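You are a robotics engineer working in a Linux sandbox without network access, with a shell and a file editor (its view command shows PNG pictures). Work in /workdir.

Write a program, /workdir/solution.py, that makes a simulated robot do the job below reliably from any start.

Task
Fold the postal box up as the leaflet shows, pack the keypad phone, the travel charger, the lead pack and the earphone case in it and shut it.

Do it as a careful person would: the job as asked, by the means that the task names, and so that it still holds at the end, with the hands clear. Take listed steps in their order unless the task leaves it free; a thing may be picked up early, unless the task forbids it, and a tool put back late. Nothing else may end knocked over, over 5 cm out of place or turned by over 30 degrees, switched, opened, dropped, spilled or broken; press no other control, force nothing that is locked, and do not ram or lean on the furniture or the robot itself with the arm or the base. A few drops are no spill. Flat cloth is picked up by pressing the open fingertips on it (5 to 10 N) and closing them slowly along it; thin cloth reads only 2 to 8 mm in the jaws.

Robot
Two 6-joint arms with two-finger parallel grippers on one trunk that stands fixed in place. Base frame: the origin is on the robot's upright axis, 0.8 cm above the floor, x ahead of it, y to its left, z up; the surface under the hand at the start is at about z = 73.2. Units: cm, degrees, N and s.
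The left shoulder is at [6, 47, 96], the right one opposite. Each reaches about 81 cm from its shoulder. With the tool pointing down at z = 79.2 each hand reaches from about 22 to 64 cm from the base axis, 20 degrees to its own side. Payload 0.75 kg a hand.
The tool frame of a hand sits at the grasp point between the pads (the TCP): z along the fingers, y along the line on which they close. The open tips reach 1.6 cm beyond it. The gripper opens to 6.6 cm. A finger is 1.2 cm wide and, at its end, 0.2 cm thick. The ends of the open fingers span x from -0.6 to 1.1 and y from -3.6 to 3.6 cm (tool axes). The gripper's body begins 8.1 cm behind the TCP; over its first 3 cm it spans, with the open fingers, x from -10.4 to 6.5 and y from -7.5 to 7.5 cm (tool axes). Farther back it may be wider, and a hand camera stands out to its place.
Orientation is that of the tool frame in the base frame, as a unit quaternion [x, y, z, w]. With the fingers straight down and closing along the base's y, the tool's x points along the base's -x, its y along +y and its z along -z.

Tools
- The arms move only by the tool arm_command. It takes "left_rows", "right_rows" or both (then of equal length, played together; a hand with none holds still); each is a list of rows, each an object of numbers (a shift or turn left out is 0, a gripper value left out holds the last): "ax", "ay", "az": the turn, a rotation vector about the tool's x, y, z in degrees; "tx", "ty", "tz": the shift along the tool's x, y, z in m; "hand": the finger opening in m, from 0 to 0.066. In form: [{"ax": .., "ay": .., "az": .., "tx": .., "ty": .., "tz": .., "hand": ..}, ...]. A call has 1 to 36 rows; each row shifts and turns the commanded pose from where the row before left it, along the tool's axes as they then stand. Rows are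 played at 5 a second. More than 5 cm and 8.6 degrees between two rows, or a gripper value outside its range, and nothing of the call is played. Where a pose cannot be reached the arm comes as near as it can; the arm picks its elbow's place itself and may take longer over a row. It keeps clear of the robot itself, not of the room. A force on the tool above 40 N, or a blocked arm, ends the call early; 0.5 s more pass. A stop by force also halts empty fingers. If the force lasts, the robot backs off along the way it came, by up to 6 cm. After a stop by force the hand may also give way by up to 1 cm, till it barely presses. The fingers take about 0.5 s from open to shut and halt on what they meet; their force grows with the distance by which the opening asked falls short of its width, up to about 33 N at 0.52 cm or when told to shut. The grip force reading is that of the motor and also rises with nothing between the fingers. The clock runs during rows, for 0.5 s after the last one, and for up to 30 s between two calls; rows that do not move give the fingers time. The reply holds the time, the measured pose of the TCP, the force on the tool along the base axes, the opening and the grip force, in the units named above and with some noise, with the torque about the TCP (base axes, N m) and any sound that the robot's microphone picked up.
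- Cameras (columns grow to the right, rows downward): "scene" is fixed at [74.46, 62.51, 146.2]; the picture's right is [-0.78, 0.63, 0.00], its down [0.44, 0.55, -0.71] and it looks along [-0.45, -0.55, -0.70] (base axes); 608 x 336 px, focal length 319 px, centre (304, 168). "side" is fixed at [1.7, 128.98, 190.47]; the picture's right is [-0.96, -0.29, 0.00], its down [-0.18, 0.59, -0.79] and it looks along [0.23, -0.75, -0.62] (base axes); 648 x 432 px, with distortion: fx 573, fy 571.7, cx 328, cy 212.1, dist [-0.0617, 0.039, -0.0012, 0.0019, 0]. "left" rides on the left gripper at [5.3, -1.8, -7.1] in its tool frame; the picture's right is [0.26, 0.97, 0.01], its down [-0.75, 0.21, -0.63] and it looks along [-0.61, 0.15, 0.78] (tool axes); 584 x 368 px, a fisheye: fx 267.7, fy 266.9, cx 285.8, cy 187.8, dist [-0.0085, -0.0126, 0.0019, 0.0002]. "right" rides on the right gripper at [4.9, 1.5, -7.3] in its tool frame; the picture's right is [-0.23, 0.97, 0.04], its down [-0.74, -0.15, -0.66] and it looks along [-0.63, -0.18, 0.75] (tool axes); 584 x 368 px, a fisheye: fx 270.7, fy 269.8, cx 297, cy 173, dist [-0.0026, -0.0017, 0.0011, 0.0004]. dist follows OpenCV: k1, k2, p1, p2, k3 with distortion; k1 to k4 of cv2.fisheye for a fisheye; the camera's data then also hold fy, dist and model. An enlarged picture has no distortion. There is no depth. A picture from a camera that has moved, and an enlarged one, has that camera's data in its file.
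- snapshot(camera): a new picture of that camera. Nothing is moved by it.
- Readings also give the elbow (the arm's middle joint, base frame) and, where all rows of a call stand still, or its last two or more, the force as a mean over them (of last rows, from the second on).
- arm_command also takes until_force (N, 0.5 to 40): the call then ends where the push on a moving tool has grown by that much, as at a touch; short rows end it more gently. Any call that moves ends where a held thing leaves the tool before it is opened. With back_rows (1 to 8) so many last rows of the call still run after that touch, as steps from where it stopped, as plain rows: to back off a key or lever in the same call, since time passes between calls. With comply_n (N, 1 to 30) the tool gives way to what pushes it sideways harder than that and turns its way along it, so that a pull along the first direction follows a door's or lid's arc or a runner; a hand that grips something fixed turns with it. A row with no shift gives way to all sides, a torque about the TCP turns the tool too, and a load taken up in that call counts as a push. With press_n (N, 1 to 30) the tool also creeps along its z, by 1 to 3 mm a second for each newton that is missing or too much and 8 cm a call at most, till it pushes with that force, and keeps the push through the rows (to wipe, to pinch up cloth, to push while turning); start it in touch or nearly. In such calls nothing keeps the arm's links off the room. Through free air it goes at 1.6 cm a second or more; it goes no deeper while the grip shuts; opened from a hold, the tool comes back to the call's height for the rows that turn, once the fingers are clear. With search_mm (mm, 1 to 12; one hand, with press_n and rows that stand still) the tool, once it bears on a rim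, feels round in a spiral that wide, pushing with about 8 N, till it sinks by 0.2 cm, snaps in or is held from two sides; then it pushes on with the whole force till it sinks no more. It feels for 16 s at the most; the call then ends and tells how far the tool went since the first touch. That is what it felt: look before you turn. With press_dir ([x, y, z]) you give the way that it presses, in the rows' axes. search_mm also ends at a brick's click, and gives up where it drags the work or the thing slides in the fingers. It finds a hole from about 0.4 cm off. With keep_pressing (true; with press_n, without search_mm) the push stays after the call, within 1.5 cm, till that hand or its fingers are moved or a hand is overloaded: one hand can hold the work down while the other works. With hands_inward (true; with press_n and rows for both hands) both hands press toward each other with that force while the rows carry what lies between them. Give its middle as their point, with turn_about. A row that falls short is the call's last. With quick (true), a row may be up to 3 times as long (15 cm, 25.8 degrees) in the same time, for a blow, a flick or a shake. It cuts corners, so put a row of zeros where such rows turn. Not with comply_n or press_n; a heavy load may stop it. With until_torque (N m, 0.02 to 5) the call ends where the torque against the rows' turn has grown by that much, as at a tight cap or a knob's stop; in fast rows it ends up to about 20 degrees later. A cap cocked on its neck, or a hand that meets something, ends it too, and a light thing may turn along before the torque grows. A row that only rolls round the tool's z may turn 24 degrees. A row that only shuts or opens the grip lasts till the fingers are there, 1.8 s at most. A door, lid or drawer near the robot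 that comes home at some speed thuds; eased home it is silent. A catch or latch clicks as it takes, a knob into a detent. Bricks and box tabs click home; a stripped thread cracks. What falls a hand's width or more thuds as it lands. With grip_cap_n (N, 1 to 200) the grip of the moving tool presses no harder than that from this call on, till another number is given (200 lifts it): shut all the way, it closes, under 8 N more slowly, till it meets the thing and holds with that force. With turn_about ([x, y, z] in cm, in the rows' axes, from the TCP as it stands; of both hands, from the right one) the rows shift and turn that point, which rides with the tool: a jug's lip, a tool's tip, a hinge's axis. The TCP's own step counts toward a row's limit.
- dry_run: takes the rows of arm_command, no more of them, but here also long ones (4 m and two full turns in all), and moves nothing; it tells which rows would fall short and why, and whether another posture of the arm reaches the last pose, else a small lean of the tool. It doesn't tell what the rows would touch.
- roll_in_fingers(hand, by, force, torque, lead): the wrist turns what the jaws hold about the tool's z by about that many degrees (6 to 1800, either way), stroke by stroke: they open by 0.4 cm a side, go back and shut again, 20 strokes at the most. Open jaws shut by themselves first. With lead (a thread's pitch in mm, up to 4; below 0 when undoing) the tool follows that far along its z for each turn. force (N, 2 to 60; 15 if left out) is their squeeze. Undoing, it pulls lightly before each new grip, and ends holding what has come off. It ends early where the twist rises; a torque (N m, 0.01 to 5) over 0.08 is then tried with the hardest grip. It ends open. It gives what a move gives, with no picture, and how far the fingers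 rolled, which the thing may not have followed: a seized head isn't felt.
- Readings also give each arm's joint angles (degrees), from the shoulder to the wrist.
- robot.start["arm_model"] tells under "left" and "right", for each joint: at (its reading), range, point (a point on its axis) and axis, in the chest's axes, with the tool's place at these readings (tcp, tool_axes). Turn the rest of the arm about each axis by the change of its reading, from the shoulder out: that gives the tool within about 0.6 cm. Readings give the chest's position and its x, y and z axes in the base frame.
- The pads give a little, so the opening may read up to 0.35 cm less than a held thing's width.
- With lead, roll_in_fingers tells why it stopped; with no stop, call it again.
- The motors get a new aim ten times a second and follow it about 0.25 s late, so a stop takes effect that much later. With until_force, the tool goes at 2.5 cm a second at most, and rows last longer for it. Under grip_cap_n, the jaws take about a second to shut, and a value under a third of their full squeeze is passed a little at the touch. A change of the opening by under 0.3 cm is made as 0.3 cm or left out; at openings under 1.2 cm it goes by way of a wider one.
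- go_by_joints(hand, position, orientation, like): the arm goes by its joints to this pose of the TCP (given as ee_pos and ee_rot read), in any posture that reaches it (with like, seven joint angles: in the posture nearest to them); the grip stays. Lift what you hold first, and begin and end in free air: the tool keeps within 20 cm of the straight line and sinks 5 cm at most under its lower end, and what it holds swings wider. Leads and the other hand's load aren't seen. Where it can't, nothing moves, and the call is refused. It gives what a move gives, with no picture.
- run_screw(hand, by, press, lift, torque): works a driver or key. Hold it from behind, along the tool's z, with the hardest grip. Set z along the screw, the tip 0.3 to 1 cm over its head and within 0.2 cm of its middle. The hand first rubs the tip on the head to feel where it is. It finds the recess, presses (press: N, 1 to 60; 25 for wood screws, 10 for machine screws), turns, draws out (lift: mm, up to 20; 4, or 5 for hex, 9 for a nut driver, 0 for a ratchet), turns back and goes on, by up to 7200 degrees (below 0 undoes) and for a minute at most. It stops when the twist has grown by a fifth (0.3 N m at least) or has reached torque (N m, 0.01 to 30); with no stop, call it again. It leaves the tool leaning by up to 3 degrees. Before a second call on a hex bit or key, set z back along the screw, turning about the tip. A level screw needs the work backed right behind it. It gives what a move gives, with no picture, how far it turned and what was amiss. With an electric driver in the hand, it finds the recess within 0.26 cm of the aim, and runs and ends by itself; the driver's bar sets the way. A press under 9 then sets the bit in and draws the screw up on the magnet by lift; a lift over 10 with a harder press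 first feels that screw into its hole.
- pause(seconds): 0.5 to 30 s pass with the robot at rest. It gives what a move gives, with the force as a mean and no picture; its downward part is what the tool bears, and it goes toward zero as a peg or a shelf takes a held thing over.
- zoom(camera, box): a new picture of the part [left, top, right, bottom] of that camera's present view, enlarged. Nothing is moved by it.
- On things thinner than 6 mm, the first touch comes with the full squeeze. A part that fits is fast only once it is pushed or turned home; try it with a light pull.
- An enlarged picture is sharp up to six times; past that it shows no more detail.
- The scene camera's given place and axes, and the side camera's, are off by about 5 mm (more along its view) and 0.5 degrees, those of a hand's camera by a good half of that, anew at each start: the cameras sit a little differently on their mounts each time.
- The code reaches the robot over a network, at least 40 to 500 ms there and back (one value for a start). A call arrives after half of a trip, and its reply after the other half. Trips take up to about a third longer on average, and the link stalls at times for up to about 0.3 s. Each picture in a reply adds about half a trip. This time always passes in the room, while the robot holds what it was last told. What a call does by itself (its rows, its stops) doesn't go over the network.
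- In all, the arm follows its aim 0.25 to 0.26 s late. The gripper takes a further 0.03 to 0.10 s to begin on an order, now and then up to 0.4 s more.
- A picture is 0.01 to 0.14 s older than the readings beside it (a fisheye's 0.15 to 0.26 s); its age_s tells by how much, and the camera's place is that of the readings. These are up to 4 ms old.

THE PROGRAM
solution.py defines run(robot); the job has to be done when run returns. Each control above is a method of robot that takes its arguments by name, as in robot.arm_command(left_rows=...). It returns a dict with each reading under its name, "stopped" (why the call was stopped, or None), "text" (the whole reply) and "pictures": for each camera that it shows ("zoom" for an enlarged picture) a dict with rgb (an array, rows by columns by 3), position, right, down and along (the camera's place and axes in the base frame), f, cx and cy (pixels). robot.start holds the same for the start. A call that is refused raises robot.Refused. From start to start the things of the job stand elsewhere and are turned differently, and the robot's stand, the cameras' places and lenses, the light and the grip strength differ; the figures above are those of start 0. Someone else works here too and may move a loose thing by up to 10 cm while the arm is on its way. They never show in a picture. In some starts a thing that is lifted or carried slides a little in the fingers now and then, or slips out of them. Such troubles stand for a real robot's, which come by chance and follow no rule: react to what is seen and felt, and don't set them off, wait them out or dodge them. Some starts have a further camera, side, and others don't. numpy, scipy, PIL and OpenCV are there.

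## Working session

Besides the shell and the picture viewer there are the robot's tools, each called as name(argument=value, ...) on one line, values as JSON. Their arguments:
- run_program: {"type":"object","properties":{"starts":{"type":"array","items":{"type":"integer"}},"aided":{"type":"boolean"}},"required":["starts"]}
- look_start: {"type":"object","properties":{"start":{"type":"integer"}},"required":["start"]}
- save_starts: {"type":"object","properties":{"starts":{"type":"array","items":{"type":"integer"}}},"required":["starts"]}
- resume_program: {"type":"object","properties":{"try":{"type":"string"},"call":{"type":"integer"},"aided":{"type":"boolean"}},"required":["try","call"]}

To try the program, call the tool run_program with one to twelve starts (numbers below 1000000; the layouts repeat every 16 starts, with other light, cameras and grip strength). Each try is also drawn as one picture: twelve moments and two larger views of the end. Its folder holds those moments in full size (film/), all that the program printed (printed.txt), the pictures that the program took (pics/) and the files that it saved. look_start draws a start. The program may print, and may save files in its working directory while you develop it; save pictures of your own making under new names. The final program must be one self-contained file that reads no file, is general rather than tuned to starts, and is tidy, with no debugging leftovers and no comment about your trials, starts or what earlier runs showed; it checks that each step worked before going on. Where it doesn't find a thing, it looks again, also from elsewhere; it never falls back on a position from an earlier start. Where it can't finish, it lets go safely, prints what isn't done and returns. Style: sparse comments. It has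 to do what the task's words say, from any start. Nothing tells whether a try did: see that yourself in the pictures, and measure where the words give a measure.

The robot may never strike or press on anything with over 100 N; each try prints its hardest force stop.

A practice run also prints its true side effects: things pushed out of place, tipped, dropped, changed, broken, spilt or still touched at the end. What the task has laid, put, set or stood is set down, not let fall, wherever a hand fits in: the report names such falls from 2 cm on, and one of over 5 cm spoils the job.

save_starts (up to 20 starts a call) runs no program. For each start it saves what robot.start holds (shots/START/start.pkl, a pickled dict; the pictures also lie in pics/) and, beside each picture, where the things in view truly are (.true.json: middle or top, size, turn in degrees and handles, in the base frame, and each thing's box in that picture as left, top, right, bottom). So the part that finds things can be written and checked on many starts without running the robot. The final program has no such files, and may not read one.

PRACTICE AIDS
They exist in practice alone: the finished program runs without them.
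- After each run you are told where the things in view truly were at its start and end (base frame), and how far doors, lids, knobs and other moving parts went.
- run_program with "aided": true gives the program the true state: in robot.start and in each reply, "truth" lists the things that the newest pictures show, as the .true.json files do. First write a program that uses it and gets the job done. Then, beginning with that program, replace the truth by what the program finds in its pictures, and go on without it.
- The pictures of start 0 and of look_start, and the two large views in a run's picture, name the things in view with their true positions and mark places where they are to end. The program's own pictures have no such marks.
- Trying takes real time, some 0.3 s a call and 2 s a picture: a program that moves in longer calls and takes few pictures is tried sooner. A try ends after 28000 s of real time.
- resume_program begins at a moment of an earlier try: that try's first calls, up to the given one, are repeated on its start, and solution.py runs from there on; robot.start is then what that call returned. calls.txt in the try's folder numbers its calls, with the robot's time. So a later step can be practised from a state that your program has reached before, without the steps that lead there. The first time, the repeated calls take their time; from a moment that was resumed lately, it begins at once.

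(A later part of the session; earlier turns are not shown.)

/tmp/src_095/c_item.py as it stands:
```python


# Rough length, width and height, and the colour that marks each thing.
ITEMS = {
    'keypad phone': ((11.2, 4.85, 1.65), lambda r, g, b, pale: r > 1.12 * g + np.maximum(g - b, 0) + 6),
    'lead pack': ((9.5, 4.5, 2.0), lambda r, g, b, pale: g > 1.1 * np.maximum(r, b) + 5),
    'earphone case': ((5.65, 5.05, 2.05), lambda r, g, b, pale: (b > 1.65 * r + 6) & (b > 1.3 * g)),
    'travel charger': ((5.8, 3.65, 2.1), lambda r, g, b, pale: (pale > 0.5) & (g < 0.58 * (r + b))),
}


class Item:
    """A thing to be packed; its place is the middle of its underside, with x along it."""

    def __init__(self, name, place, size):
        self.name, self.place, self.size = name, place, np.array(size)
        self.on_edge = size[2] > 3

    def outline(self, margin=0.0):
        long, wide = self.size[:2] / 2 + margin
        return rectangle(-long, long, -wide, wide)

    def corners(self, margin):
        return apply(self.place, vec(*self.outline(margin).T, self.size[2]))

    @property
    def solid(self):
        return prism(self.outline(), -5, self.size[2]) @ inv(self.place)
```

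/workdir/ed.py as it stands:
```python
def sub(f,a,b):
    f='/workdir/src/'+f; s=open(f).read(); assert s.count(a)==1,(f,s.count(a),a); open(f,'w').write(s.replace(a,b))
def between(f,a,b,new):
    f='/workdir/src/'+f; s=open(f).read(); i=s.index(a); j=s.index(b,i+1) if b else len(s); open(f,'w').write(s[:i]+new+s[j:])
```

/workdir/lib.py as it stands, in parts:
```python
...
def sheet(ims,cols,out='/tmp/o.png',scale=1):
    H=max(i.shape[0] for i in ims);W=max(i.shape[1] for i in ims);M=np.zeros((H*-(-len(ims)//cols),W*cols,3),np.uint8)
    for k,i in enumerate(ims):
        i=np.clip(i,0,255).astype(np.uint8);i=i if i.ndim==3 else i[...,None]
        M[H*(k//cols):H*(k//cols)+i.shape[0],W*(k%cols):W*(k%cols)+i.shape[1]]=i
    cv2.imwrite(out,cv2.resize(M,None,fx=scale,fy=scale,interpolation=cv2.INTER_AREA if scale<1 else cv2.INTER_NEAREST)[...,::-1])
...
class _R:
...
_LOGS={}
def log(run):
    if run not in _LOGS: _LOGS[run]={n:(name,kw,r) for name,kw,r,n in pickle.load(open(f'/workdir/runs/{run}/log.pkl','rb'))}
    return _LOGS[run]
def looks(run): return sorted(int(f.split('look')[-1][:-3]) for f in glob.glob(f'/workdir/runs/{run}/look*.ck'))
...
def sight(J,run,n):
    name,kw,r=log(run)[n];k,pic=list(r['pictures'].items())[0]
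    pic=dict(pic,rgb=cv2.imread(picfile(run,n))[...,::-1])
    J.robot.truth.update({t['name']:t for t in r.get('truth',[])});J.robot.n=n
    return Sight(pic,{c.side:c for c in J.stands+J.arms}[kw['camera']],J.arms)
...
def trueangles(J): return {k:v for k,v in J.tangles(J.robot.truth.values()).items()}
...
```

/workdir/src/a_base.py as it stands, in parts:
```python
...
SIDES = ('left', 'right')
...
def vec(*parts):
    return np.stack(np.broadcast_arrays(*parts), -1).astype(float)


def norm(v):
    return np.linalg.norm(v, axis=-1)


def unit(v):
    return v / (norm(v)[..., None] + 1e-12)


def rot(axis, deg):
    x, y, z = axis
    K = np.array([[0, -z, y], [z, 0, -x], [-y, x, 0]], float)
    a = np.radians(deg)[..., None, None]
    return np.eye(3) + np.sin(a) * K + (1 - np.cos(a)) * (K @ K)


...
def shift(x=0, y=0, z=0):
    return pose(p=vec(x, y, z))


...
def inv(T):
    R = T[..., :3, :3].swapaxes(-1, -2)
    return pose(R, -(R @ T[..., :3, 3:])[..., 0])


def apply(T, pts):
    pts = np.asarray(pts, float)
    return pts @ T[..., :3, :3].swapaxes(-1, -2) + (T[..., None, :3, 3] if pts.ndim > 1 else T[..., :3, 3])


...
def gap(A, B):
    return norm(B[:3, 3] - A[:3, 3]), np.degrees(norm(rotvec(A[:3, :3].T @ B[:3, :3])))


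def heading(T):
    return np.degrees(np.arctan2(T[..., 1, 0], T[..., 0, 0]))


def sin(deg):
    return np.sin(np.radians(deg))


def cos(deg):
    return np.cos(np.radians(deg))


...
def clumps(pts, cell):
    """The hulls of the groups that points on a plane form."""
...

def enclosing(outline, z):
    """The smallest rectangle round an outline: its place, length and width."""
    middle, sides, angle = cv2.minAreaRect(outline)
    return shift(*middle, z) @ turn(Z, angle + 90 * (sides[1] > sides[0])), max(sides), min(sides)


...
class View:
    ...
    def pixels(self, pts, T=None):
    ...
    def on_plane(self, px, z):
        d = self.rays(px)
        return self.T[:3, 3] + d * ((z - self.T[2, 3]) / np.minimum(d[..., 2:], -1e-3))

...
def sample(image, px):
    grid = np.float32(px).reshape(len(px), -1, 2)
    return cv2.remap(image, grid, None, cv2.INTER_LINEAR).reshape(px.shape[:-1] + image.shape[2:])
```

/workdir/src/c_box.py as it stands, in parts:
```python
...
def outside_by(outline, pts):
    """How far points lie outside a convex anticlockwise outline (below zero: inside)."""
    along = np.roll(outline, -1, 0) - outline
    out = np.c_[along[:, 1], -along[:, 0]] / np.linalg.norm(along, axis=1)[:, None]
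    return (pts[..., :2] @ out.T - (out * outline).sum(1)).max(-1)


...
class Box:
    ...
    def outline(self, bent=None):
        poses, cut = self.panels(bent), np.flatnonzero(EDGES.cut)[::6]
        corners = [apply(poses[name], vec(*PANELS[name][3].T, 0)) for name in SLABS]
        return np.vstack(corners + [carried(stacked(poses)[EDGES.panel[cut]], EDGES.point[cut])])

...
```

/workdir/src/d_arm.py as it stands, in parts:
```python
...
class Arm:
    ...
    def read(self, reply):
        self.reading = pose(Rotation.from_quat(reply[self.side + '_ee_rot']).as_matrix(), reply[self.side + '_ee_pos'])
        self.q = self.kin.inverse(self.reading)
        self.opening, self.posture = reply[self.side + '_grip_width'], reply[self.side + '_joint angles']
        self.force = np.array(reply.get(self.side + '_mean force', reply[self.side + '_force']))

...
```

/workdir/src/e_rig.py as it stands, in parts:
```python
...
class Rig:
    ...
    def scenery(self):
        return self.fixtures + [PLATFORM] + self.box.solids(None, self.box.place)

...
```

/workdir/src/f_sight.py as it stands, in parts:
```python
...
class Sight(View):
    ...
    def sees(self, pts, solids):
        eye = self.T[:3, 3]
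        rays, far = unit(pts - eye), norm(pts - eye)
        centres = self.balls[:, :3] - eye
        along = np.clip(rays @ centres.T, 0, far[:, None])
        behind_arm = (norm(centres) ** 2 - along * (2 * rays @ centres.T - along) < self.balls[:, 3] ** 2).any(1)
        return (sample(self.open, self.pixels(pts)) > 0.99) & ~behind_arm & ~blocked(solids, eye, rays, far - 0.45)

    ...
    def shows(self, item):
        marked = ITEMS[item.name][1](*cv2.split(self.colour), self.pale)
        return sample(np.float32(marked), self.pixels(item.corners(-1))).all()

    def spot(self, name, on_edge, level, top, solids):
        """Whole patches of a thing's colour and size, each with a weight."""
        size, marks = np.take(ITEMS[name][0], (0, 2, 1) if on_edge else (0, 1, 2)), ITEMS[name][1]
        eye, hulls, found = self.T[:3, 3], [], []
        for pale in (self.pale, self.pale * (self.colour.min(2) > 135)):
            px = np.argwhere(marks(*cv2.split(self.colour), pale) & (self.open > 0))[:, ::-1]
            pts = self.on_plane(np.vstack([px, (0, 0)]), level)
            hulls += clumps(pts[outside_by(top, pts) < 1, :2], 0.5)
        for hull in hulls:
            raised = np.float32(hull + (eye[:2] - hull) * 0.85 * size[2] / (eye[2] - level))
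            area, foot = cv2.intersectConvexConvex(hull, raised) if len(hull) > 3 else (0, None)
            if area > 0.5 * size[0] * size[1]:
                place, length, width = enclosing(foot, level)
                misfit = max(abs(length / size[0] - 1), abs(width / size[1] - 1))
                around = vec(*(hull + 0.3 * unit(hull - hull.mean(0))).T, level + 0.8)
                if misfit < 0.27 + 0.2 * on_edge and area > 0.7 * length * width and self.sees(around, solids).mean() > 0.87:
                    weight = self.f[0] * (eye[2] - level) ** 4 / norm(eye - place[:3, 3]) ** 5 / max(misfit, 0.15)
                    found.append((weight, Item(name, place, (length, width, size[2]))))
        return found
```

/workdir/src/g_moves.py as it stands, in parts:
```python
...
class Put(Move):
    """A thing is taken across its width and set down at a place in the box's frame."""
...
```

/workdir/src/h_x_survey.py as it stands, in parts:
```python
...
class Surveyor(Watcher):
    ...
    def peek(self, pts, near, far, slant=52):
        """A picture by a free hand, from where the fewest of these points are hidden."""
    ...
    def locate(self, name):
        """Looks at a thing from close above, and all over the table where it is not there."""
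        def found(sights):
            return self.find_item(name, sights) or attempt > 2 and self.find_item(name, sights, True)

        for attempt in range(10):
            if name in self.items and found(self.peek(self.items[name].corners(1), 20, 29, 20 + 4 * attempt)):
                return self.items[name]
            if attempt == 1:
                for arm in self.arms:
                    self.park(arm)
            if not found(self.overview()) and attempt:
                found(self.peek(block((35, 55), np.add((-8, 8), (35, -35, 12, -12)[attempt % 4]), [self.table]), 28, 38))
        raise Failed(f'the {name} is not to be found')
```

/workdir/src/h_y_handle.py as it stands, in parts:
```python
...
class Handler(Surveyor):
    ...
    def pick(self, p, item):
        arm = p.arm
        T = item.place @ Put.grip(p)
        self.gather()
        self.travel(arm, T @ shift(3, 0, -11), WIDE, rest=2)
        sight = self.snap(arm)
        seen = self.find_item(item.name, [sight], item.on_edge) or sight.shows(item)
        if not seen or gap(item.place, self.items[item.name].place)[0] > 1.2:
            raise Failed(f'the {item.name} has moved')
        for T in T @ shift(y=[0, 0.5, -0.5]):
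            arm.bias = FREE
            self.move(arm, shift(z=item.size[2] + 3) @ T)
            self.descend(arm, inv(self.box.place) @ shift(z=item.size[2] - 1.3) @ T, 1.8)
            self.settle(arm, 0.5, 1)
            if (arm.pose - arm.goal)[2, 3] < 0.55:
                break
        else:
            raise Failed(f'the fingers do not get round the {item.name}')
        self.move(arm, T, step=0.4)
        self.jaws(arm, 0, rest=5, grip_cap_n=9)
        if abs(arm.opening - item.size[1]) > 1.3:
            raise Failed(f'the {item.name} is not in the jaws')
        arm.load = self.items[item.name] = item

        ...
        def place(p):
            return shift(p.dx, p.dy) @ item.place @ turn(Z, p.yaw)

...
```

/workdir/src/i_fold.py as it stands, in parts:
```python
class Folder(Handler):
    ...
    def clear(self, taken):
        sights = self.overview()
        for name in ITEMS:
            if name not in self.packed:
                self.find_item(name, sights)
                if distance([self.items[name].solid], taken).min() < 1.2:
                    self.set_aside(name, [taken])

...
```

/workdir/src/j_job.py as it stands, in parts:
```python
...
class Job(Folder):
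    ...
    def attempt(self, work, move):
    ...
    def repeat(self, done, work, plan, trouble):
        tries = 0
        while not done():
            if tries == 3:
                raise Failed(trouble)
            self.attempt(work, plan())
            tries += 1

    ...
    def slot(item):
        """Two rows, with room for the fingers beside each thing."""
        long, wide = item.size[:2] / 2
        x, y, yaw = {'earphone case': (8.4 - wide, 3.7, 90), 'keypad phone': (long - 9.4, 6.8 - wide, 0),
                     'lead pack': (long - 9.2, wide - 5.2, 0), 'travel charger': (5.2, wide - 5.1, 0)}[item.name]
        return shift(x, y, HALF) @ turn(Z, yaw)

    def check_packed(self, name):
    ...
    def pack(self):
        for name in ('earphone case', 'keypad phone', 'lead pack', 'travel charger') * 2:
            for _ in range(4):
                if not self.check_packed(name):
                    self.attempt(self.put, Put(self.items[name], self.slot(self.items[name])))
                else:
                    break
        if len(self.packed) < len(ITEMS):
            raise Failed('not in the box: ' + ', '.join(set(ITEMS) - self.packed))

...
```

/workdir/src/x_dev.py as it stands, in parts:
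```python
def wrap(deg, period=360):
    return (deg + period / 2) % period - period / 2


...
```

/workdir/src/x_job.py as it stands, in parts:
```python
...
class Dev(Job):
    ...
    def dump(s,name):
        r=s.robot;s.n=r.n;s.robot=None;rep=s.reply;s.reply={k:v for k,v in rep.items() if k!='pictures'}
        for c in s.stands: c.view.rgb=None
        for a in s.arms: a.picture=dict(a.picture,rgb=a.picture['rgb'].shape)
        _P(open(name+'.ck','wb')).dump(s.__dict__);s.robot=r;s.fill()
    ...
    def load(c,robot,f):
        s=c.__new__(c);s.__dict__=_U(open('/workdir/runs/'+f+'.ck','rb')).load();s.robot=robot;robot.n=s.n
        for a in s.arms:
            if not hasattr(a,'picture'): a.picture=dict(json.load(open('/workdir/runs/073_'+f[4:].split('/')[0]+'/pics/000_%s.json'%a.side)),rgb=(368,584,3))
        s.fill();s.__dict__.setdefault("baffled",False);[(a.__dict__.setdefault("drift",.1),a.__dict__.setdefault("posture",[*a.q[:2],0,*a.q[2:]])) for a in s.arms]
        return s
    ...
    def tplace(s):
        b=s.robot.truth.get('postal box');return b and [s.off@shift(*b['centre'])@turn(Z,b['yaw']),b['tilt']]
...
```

```bash
cd /workdir; nproc; cat > /tmp/hd.py <<'E'
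exec(open('/workdir/lib.py').read())
from multiprocessing import Pool
def work(run):
    out=[]
    try: L=log(run)
    except Exception: return out
    lk=looks(run)
    if not lk: return out
    name='earphone case';size,marks=ITEMS[name]
    for n,(call,kw,r) in L.items():
        if call!='snapshot' or kw['camera'] not in SIDES or n<lk[0] or L[n-1][0]!='arm_command': continue
        t={t['name']:t for t in r.get('truth',[])}.get(name)
        if not t or abs(np.max(np.abs(t['tilt'])))>5: continue
        J=Dev.load(_R(),f'{run}/look{max(m for m in lk if m<=n)}');J.robot.truth={}
        for a in J.arms: a.read(L[n-1][2])
        s=sight(J,run,n);c=apply(J.off,t['centre']);eye=s.T[:3,3];level=J.table
        f=[i for w,i in s.spot(name,False,level,J.top,J.scenery())]
        if not f or norm(eye-c)>40: continue
        px=np.argwhere(marks(*cv2.split(s.colour),s.pale)&(s.open>0))[:,::-1]
        pts=s.on_plane(px,level);hull=min(clumps(pts[outside_by(J.top,pts)<1,:2],.5),key=lambda h:norm(h.mean(0)-c[:2])-.3*min(cv2.contourArea(h),20))
        out.append(dict(run=run,n=n,hull=hull,eye=eye,level=level,yaw=t['yaw']+90+heading(J.off),c=c,size=t['size'],got=heading(f[0].place)))
    return out
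runs=[d.split('/')[-1] for d in sorted(glob.glob('/workdir/runs/09[0-9]*')+glob.glob('/workdir/runs/102*'))]
with Pool(4) as P: D=sum(P.map(work,runs,1),[])
pickle.dump(D,open('/tmp/hd.pkl','wb'));print(len(D))
E
time OMP_NUM_THREADS=1 python3 /tmp/hd.py
```

```text
2
258
real	0m18.943s
user	0m33.963s
sys	0m1.873s
```

```bash
cd /workdir; cat > /tmp/hd2.py <<'E'
exec(open('/workdir/lib.py').read())
D=pickle.load(open('/tmp/hd.pkl','rb'))
def harm(h,k):
    a=np.arange(0,180,3.);w=np.ptp(h@np.array([cos(a),sin(a)]),axis=0)
    return (w*np.exp(1j*np.radians(k*a))).mean()
R=[];ims=[]
for d in D:
    hull,eye,level=d['hull'],d['eye'],d['level']
    raised=np.float32(hull+(eye[:2]-hull)*.85*2.05/(eye[2]-level));foot=cv2.intersectConvexConvex(hull,raised)[1][:,0]
    e=[wrap(d['got']-d['yaw'],90)]+[wrap(np.angle(-harm(h,4),True)/4-d['yaw'],90) for h in(hull,foot)]
    R.append(e)
    if max(map(abs,e))>7:
        print(d['run'],d['n'],np.round(e),(eye-d['c']).round(),d['size'])
        im=np.zeros((200,200,3),np.uint8)
        for h,col in((hull,(255,255,255)),(foot,(0,255,0))): cv2.polylines(im,[np.int32((h-foot.mean(0))@rot(Z,d['yaw'])[:2,:2]*18+100)],True,col)
        ims.append(im)
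R=np.abs(R)
for k in range(3): print(np.histogram(R[:,k],[0,1,3,6,10,15,25,46])[0])
print(np.array([d['size'] for d in D]).min(0),np.array([d['size'] for d in D]).max(0))
sheet(ims,6)
E
python3 /tmp/hd2.py
```

```text
093_start135 1100 [41. 13. 19.] [-10.  10.  23.] [5.2, 5.9, 2.0]
093_start136 1061 [-0. 10. 10.] [ 2.  7. 25.] [4.9, 5.5, 2.1]
093_start137 1108 [40.  5. 27.] [11. -7. 17.] [4.9, 5.4, 2.1]
093_start137 1119 [1. 8. 9.] [ 5. -6. 22.] [4.9, 5.4, 2.1]
093_start137 1123 [ 0.  9. 10.] [ 9. -6. 16.] [4.9, 5.4, 2.1]
093_start137 1135 [34. 33. 14.] [-31.   1.  20.] [4.9, 5.4, 2.1]
093_start137 1201 [-0.  8.  8.] [-6.  5. 26.] [4.9, 5.4, 2.1]
093_start138 1029 [-0. 13. 13.] [ 2. -1. 24.] [5.1, 5.7, 2.2]
094_start148 652 [-1. -8. -2.] [-23.  12.  19.] [4.9, 5.5, 2.1]
094_start148 1398 [18. 10. 10.] [ 6.  0. 21.] [4.9, 5.5, 2.1]
094_start148 1459 [11.  6.  5.] [ 2.  5. 21.] [4.9, 5.5, 2.1]
094_start148 1500 [37. 21. 23.] [ 2. 11. 21.] [4.9, 5.5, 2.1]
094_start157 1032 [ 8. 15. 15.] [ 4. -2. 19.] [4.9, 5.5, 2.1]
094_start157 1038 [-0.  7.  7.] [ 3.  7. 25.] [4.9, 5.5, 2.1]
094_start157 1045 [ -2. -10.  -9.] [ 7. -5. 23.] [4.9, 5.5, 2.1]
097_start160 1003 [11.  7.  7.] [-3. -9. 22.] [5.4, 6.0, 2.1]
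097_start162 1067 [1. 7. 8.] [ 9. -2. 22.] [5.0, 5.6, 2.1]
097_start165 887 [12.  8.  7.] [ 5. -5. 27.] [4.7, 5.3, 2.1]
097_start167 982 [10.  4.  4.] [ 3. -7. 27.] [5.2, 5.9, 2.0]
102_start168 865 [  0.  -9. -10.] [-4.  2. 25.] [4.9, 5.5, 2.1]
102_start169 799 [ 1. 10.  9.] [ 9.  2. 24.] [4.9, 5.4, 2.1]
102_start169 889 [-1. -7. -5.] [ 4. -0. 20.] [4.9, 5.4, 2.1]
102_start172 980 [7. 9. 9.] [10. -2. 23.] [4.9, 5.5, 2.1]
102_start173 857 [1. 8. 7.] [10. -2. 27.] [4.9, 5.5, 2.1]
[178  65   4   2   4   1   4]
[128  71  34  17   5   2   1]
[126  76  33  16   3   3   1]
[4.7 5.3 1.9] [5.4 6.  2.2]
```

View /tmp/o.png

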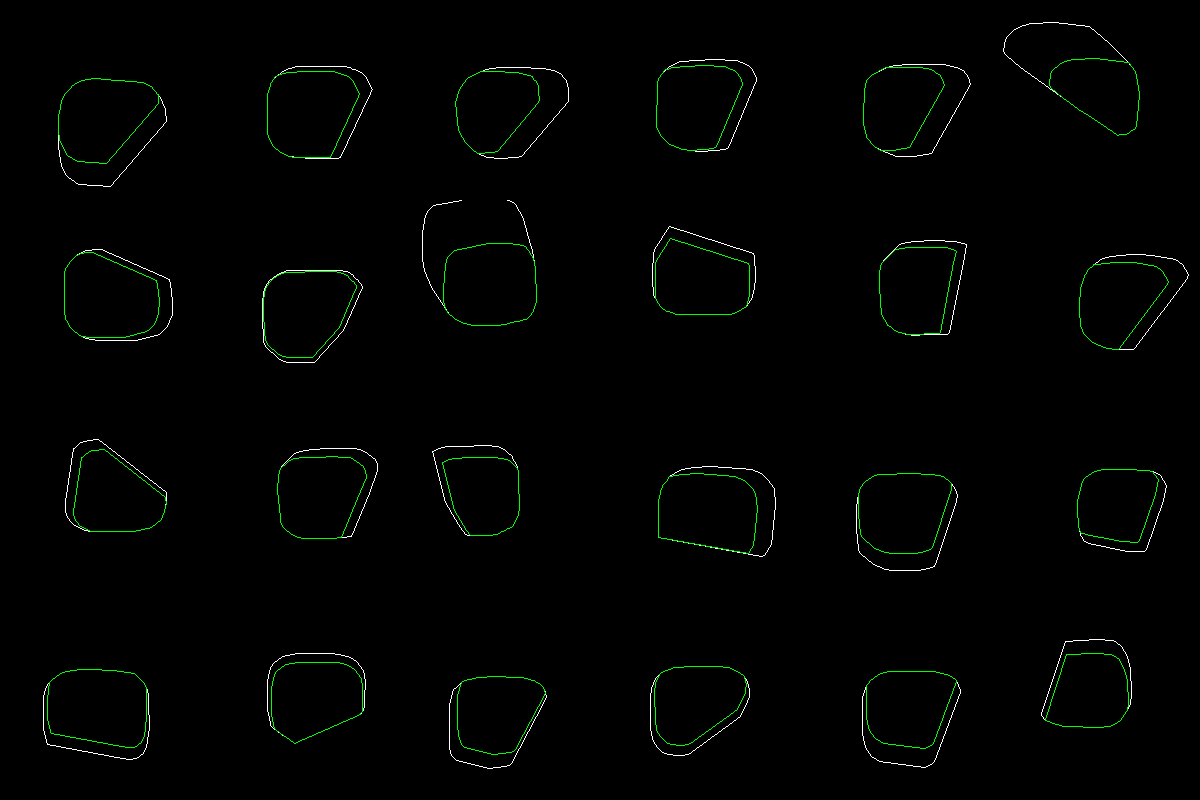

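```bash
cd /workdir; cat > /tmp/sp.py <<'E'
exec(open('/workdir/lib.py').read())
from multiprocessing import Pool
def work(run):
    out=[]
    try: L=log(run)
    except Exception: return out
    lk=looks(run)
    if not lk: return out
    txt=open(f'/workdir/runs/{run}/dev.txt').read()
    aim={int(m[1]):m[2] for m in re.finditer(r'  item (\d+) (\w+ \w+)',txt)}
    for n,(call,kw,r) in L.items():
        if call!='snapshot' or kw['camera'] not in SIDES or n<lk[0] or L[n-1][0]!='arm_command': continue
        J=Dev.load(_R(),f'{run}/look{max(m for m in lk if m<=n)}');J.robot.truth={}
        for a in J.arms: a.read(L[n-1][2])
        s=sight(J,run,n);T=J.tplace()
        if T: J.box.place=T[0]
        J.box.angles.update(trueangles(J))
        for name in ITEMS:
            t={t['name']:t for t in r.get('truth',[])}.get(name)
            if not t or abs(np.max(np.abs(t['tilt'])))>5: continue
            c=apply(J.off,t['centre'])
            if norm(s.T[:3,3]-c)>40: continue
            f=[i for w,i in s.spot(name,False,J.table,J.top,J.scenery()) if norm((i.place[:3,3]-c)[:2])<3]
            boxed=bool((abs(apply(inv(J.box.place),c)[:2])<(11,9)).all())
            out.append((name,boxed,aim.get(n)==name,bool(f),abs(wrap(heading(f[0].place)-t['yaw']-90-heading(J.off),180)) if f else 0,run,n))
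    _LOGS.clear()
    return out
runs=[d.split('/')[-1] for d in sorted(glob.glob('/workdir/runs/09[0-9]*')+glob.glob('/workdir/runs/102*'))]
with Pool(2) as P: D=sum(P.map(work,runs,1),[])
for name in ITEMS:
    for b in(0,1):
        R=[d for d in D if d[0]==name and d[1]==b]
        print(name,'boxed'*b,'aimed %d/%d'%(sum(d[3] for d in R if d[2]),sum(d[2] for d in R)),'all %d/%d'%(sum(d[3] for d in R),len(R)),'bad',[round(d[4]) for d in R if d[4]>7])
E
OMP_NUM_THREADS=1 python3 /tmp/sp.py
python3 - <<'E'
import sys; sys.path.insert(0,'/workdir')
from ed import *
sub('a_base.py','def enclosing(outline, z):','''def spaced_on(outline, count):
    ring = np.vstack([outline, outline[:1]])
    way = np.r_[0, np.cumsum(norm(np.diff(ring, axis=0)))]
    return vec(*(np.interp(np.arange(count) / count, way / way[-1], column) for column in ring.T))


def enclosing(outline, z):''')
sub('f_sight.py',"around = vec(*(hull + 0.3 * unit(hull - hull.mean(0))).T, level + 0.8)","around = vec(*spaced_on(hull + 0.3 * unit(hull - hull.mean(0)), 32).T, level)")
E
echo; OMP_NUM_THREADS=1 python3 /tmp/sp.py
```

```text
keypad phone  aimed 42/42 all 99/202 bad [18]
keypad phone boxed aimed 52/52 all 126/295 bad [13]
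lead pack  aimed 48/49 all 103/187 bad []
lead pack boxed aimed 51/52 all 103/227 bad []
earphone case  aimed 51/51 all 99/126 bad [50, 90, 86]
earphone case boxed aimed 52/52 all 158/336 bad [49, 18, 79, 53, 8, 88, 11, 78, 90, 89, 10]
travel charger  aimed 64/64 all 153/262 bad [11]
travel charger boxed aimed 48/48 all 93/158 bad [19]

keypad phone  aimed 41/42 all 93/202 bad []
keypad phone boxed aimed 52/52 all 84/295 bad []
lead pack  aimed 49/49 all 96/187 bad []
lead pack boxed aimed 48/52 all 80/227 bad []
earphone case  aimed 48/51 all 95/126 bad [50, 90, 86]
earphone case boxed aimed 52/52 all 139/336 bad [78, 10]
travel charger  aimed 62/64 all 148/262 bad [11]
travel charger boxed aimed 48/48 all 89/158 bad []
```

```bash
cd /workdir; python3 - <<'E'
import sys; sys.path.insert(0,'/workdir')
from ed import *
sub('f_sight.py',"around = vec(*spaced_on(hull + 0.3 * unit(hull - hull.mean(0)), 32).T, level)","around = vec(*spaced_on(raised + 0.3 * unit(raised - raised.mean(0)), 32).T, level + 0.85 * size[2])")
E
sed -i "s/\[round(d\[4\]) for d in R if d\[4\]>7\]/[(round(d[4]),*d[5:]) for d in R if d[4]>7 or d[2] and not d[3]]/" /tmp/sp.py; OMP_NUM_THREADS=1 python3 /tmp/sp.py
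```

```text
keypad phone  aimed 41/42 all 93/202 bad [(0, '097_start160', 872)]
keypad phone boxed aimed 52/52 all 85/295 bad []
lead pack  aimed 49/49 all 103/187 bad []
lead pack boxed aimed 49/52 all 88/227 bad [(0, '093_start135', 1294), (0, '097_start160', 1001), (0, '097_start167', 914)]
earphone case  aimed 48/51 all 95/126 bad [(0, '093_start135', 870), (50, '093_start137', 1108), (90, '093_start137', 1123), (0, '097_start164', 850), (86, '102_start168', 806), (0, '102_start174', 810)]
earphone case boxed aimed 52/52 all 146/336 bad [(85, '093_start129', 865), (78, '097_start165', 887), (90, '097_start167', 904), (89, '097_start167', 916), (10, '097_start167', 982)]
travel charger  aimed 62/64 all 148/262 bad [(0, '093_start131', 811), (11, '102_start171', 786), (0, '102_start173', 920)]
travel charger boxed aimed 48/48 all 89/158 bad []
```

```bash
cd /workdir; cat > /tmp/v.py <<'E'
exec(open('/workdir/lib.py').read())
ims=[]
for run,n,name in [('093_start137',1108,'earphone case'),('093_start137',1123,'earphone case'),('102_start168',806,'earphone case'),('093_start135',870,'earphone case'),('097_start164',850,'earphone case'),('097_start160',872,'keypad phone'),('097_start160',1001,'lead pack'),('102_start173',920,'travel charger'),('102_start171',786,'travel charger')]:
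    L=log(run);lk=looks(run);J=Dev.load(_R(),f'{run}/look{max(m for m in lk if m<=n)}');J.robot.truth={}
    for a in J.arms: a.read(L[n-1][2])
    s=sight(J,run,n);im=s.colour*1.5;im[s.open<.5]*=.4;m=ITEMS[name][1](*cv2.split(s.colour),s.pale)&(s.open>0)
    im[m]=im[m]*.5+(0,120,0);ims.append(im)
sheet(ims,3,scale=.7)
E
python3 /tmp/v.py
```

```text
(no output)
```

View /tmp/o.png

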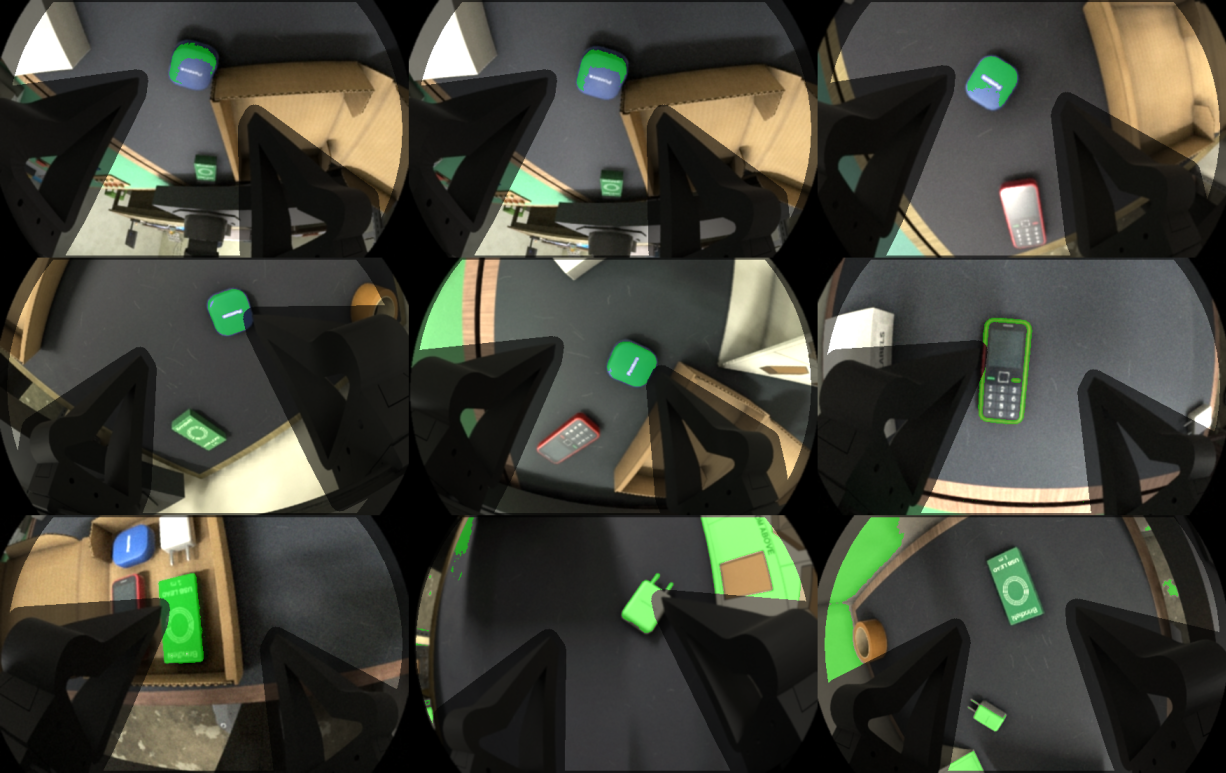

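```bash
cd /workdir; cat > /tmp/col.py <<'E'
exec(open('/workdir/lib.py').read())
from multiprocessing import Pool
def work(run):
    out=[]
    try: L=log(run)
    except Exception: return out
    lk=looks(run)
    if not lk: return out
    for n,(call,kw,r) in L.items():
        if call!='snapshot' or (kw['camera'] in SIDES and L[n-1][0]!='arm_command') or n<12: continue
        t={t['name']:t for t in r.get('truth',[])}.get('earphone case')
        if not t or abs(np.max(np.abs(t['tilt'])))>5: continue
        J=Dev.load(_R(),f'{run}/look{max([m for m in lk if m<=n]+lk[:1])}');J.robot.truth={}
        for a in J.arms: a.read(L[max(m for m in L if m<n and L[m][0] in('arm_command','start'))][2])
        s=sight(J,run,n);c=apply(J.off,t['centre']);a=np.arange(0,360,30);ring=vec(cos(a),sin(a),0)
        top=c+Z+1.8*ring;mat=np.vstack([c-Z+k*ring for k in(6.5,8,10)])
        if not s.sees(top,J.scenery()).all(): continue
        C=sample(s.colour,s.pixels(top));M=sample(s.colour,s.pixels(mat))[s.sees(mat,J.scenery()+[Item('',shift(*(c-Z)),(7,7,2.5)).solid])]
        if len(M)<5: continue
        out.append((run,n,kw['camera'],C[np.argsort(C[:,2]/(C[:,0]+4))[4]],M[np.argsort(M[:,0]-M[:,2])[1]]))
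    _LOGS.clear()
    return out
runs=[d.split('/')[-1] for d in sorted(glob.glob('/workdir/runs/0[789][0-9]*')+glob.glob('/workdir/runs/102*'))]
def safe(r):
    try: return work(r)
    except Exception as e: return []
with Pool(2) as P: D=sum(P.map(safe,runs,1),[])
print(len(D))
print('case, failing now');F=[d for d in D if not ITEMS['earphone case'][1](*d[3],0)]
for d in sorted(F,key=lambda d:d[3][0]-d[3][2])[:40]: print(*d[:3],d[3].round(),round(d[3][2]-d[3][0]),round(d[3][2]-d[3][1]))
print('mat')
for d in sorted(D,key=lambda d:d[4][0]-d[4][2])[:14]: print(*d[:3],d[4].round(),round(d[4][2]-d[4][0]),round(d[4][2]-d[4][1]))
E
OMP_NUM_THREADS=1 python3 /tmp/col.py
```

```text
1939
case, failing now
089_start112 915 right [113. 133. 186.] 73 53
087_start106 51 right [111. 137. 182.] 70 44
087_start109 73 right [ 98. 116. 166.] 68 51
102_start170 59 right [ 99. 120. 164.] 66 45
093_start138 54 right [105. 131. 170.] 64 39
102_start170 48 right [106. 126. 169.] 63 43
093_start138 65 right [113. 137. 175.] 62 38
093_start138 985 right [112. 134. 172.] 60 38
093_start138 980 scene [ 89. 114. 149.] 60 35
087_start106 59 right [109. 131. 169.] 60 38
093_start143 55 right [ 98. 122. 158.] 59 36
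087_start106 822 left [ 82.  96. 141.] 59 45
073_start24 59 right [ 97. 115. 155.] 58 40
093_start133 1409 right [ 92. 116. 150.] 58 34
102_start170 61 right [101. 120. 158.] 57 39
089_start111 42 right [ 89. 107. 146.] 57 39
087_start104 45 right [106. 124. 162.] 57 38
102_start175 976 right [ 80.  94. 136.] 56 42
089_start111 834 left [107. 133. 163.] 56 30
073_start22 277 left [ 92. 113. 148.] 56 34
102_start168 24 left [ 87. 106. 142.] 55 36
102_start168 38 right [127. 138. 182.] 55 43
089_start111 55 right [102. 119. 156.] 55 37
093_start137 27 left [ 82.  96. 136.] 54 40
093_start143 52 right [105. 126. 159.] 54 33
089_start111 941 right [ 77.  94. 131.] 54 37
094_start148 63 right [ 87.  97. 141.] 54 44
089_start107 164 scene [ 82.  96. 136.] 54 40
093_start138 911 scene [ 82. 101. 135.] 53 34
089_start111 854 left [107. 131. 160.] 53 29
097_start165 843 right [ 76.  95. 129.] 53 34
089_start105 409 right [ 80.  96. 132.] 52 36
089_start107 55 right [ 98. 110. 150.] 52 40
089_start105 44 right [ 72.  89. 124.] 52 36
073_start24 487 left [ 84.  98. 136.] 52 39
089_start114 818 left [ 74.  88. 126.] 52 37
089_start111 829 left [ 71.  95. 123.] 52 29
089_start111 844 left [103. 127. 155.] 52 28
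102_start171 64 right [108. 119. 159.] 51 40
089_start105 242 right [ 75.  90. 126.] 51 36
mat
097_start166 52 right [ 75. 145. 102.] 27 -44
097_start166 42 right [ 70. 132.  95.] 25 -37
097_start166 311 right [ 78. 138. 101.] 23 -37
097_start166 316 right [102. 160. 122.] 20 -38
093_start136 1027 right [ 78. 145.  96.] 18 -49
093_start129 892 left [143. 188. 159.] 16 -30
097_start166 63 right [41. 82. 57.] 16 -25
097_start167 977 left [ 57. 116.  70.] 14 -46
093_start138 1039 right [ 82. 160.  96.] 14 -64
102_start171 845 right [ 70. 124.  84.] 14 -40
097_start166 65 right [33. 66. 46.] 13 -20
097_start167 982 left [ 65. 125.  78.] 13 -47
097_start167 975 left [ 69. 134.  82.] 13 -52
081_start32 42 right [ 62. 126.  75.] 13 -51
```

```bash
cd /workdir; python3 - <<'E'
import sys; sys.path.insert(0,'/workdir')
from ed import *
sub('c_item.py',"(b > 1.65 * r + 6) & (b > 1.3 * g)","(b - r > np.minimum(0.65 * r + 6, 30)) & (b - g > np.minimum(0.3 * g, 17))")
sub('f_sight.py',"""        marked = ITEMS[item.name][1](*cv2.split(self.colour), self.pale)
        return sample(np.float32(marked), self.pixels(item.corners(-1))).all()
""","""        \"\"\"Whether the thing's colour, or a glare, is where its top should be.\"\"\"
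        marked = ITEMS[item.name][1](*cv2.split(self.colour), self.pale) | (self.pale > 0.5)
        return sample(np.float32(marked), self.pixels(spaced_on(item.corners(-1), 12))).mean() > 0.7
""")
sub('h_x_survey.py',"self.peek(self.items[name].corners(1), 20, 29","self.peek(spaced_on(self.items[name].corners(1), 24), 20, 29")
sub('h_y_handle.py',"""        if not seen or gap(item.place, self.items[item.name].place)[0] > 1.2:
""","""        far, wide = gap(item.place, self.items[item.name].place)
        if not seen or far > 1.2 or 15 < wide % 90 < 75:
""")
sub('j_job.py',"""            for _ in range(4):
                if not self.check_packed(name):
                    self.attempt(self.put, Put(self.items[name], self.slot(self.items[name])))
                else:
                    break
""","""            tries = 0
            while not self.check_packed(name) and tries < 4:
                self.attempt(self.put, Put(self.items[name], self.slot(self.items[name])))
                tries += 1
""")
E
OMP_NUM_THREADS=1 python3 /tmp/sp.py; bash mk.sh /tmp/m.py
```

```text
keypad phone  aimed 41/42 all 93/202 bad [(0, '097_start160', 872)]
keypad phone boxed aimed 52/52 all 85/295 bad []
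lead pack  aimed 49/49 all 103/187 bad []
lead pack boxed aimed 49/52 all 88/227 bad [(0, '093_start135', 1294), (0, '097_start160', 1001), (0, '097_start167', 914)]
earphone case  aimed 48/51 all 95/126 bad [(0, '093_start135', 870), (0, '097_start164', 850), (0, '102_start174', 810)]
earphone case boxed aimed 52/52 all 154/336 bad [(85, '093_start129', 865), (88, '097_start167', 904), (89, '097_start167', 916)]
travel charger  aimed 62/64 all 148/262 bad [(0, '093_start131', 811), (11, '102_start171', 786), (0, '102_start173', 920)]
travel charger boxed aimed 48/48 all 89/158 bad []
```

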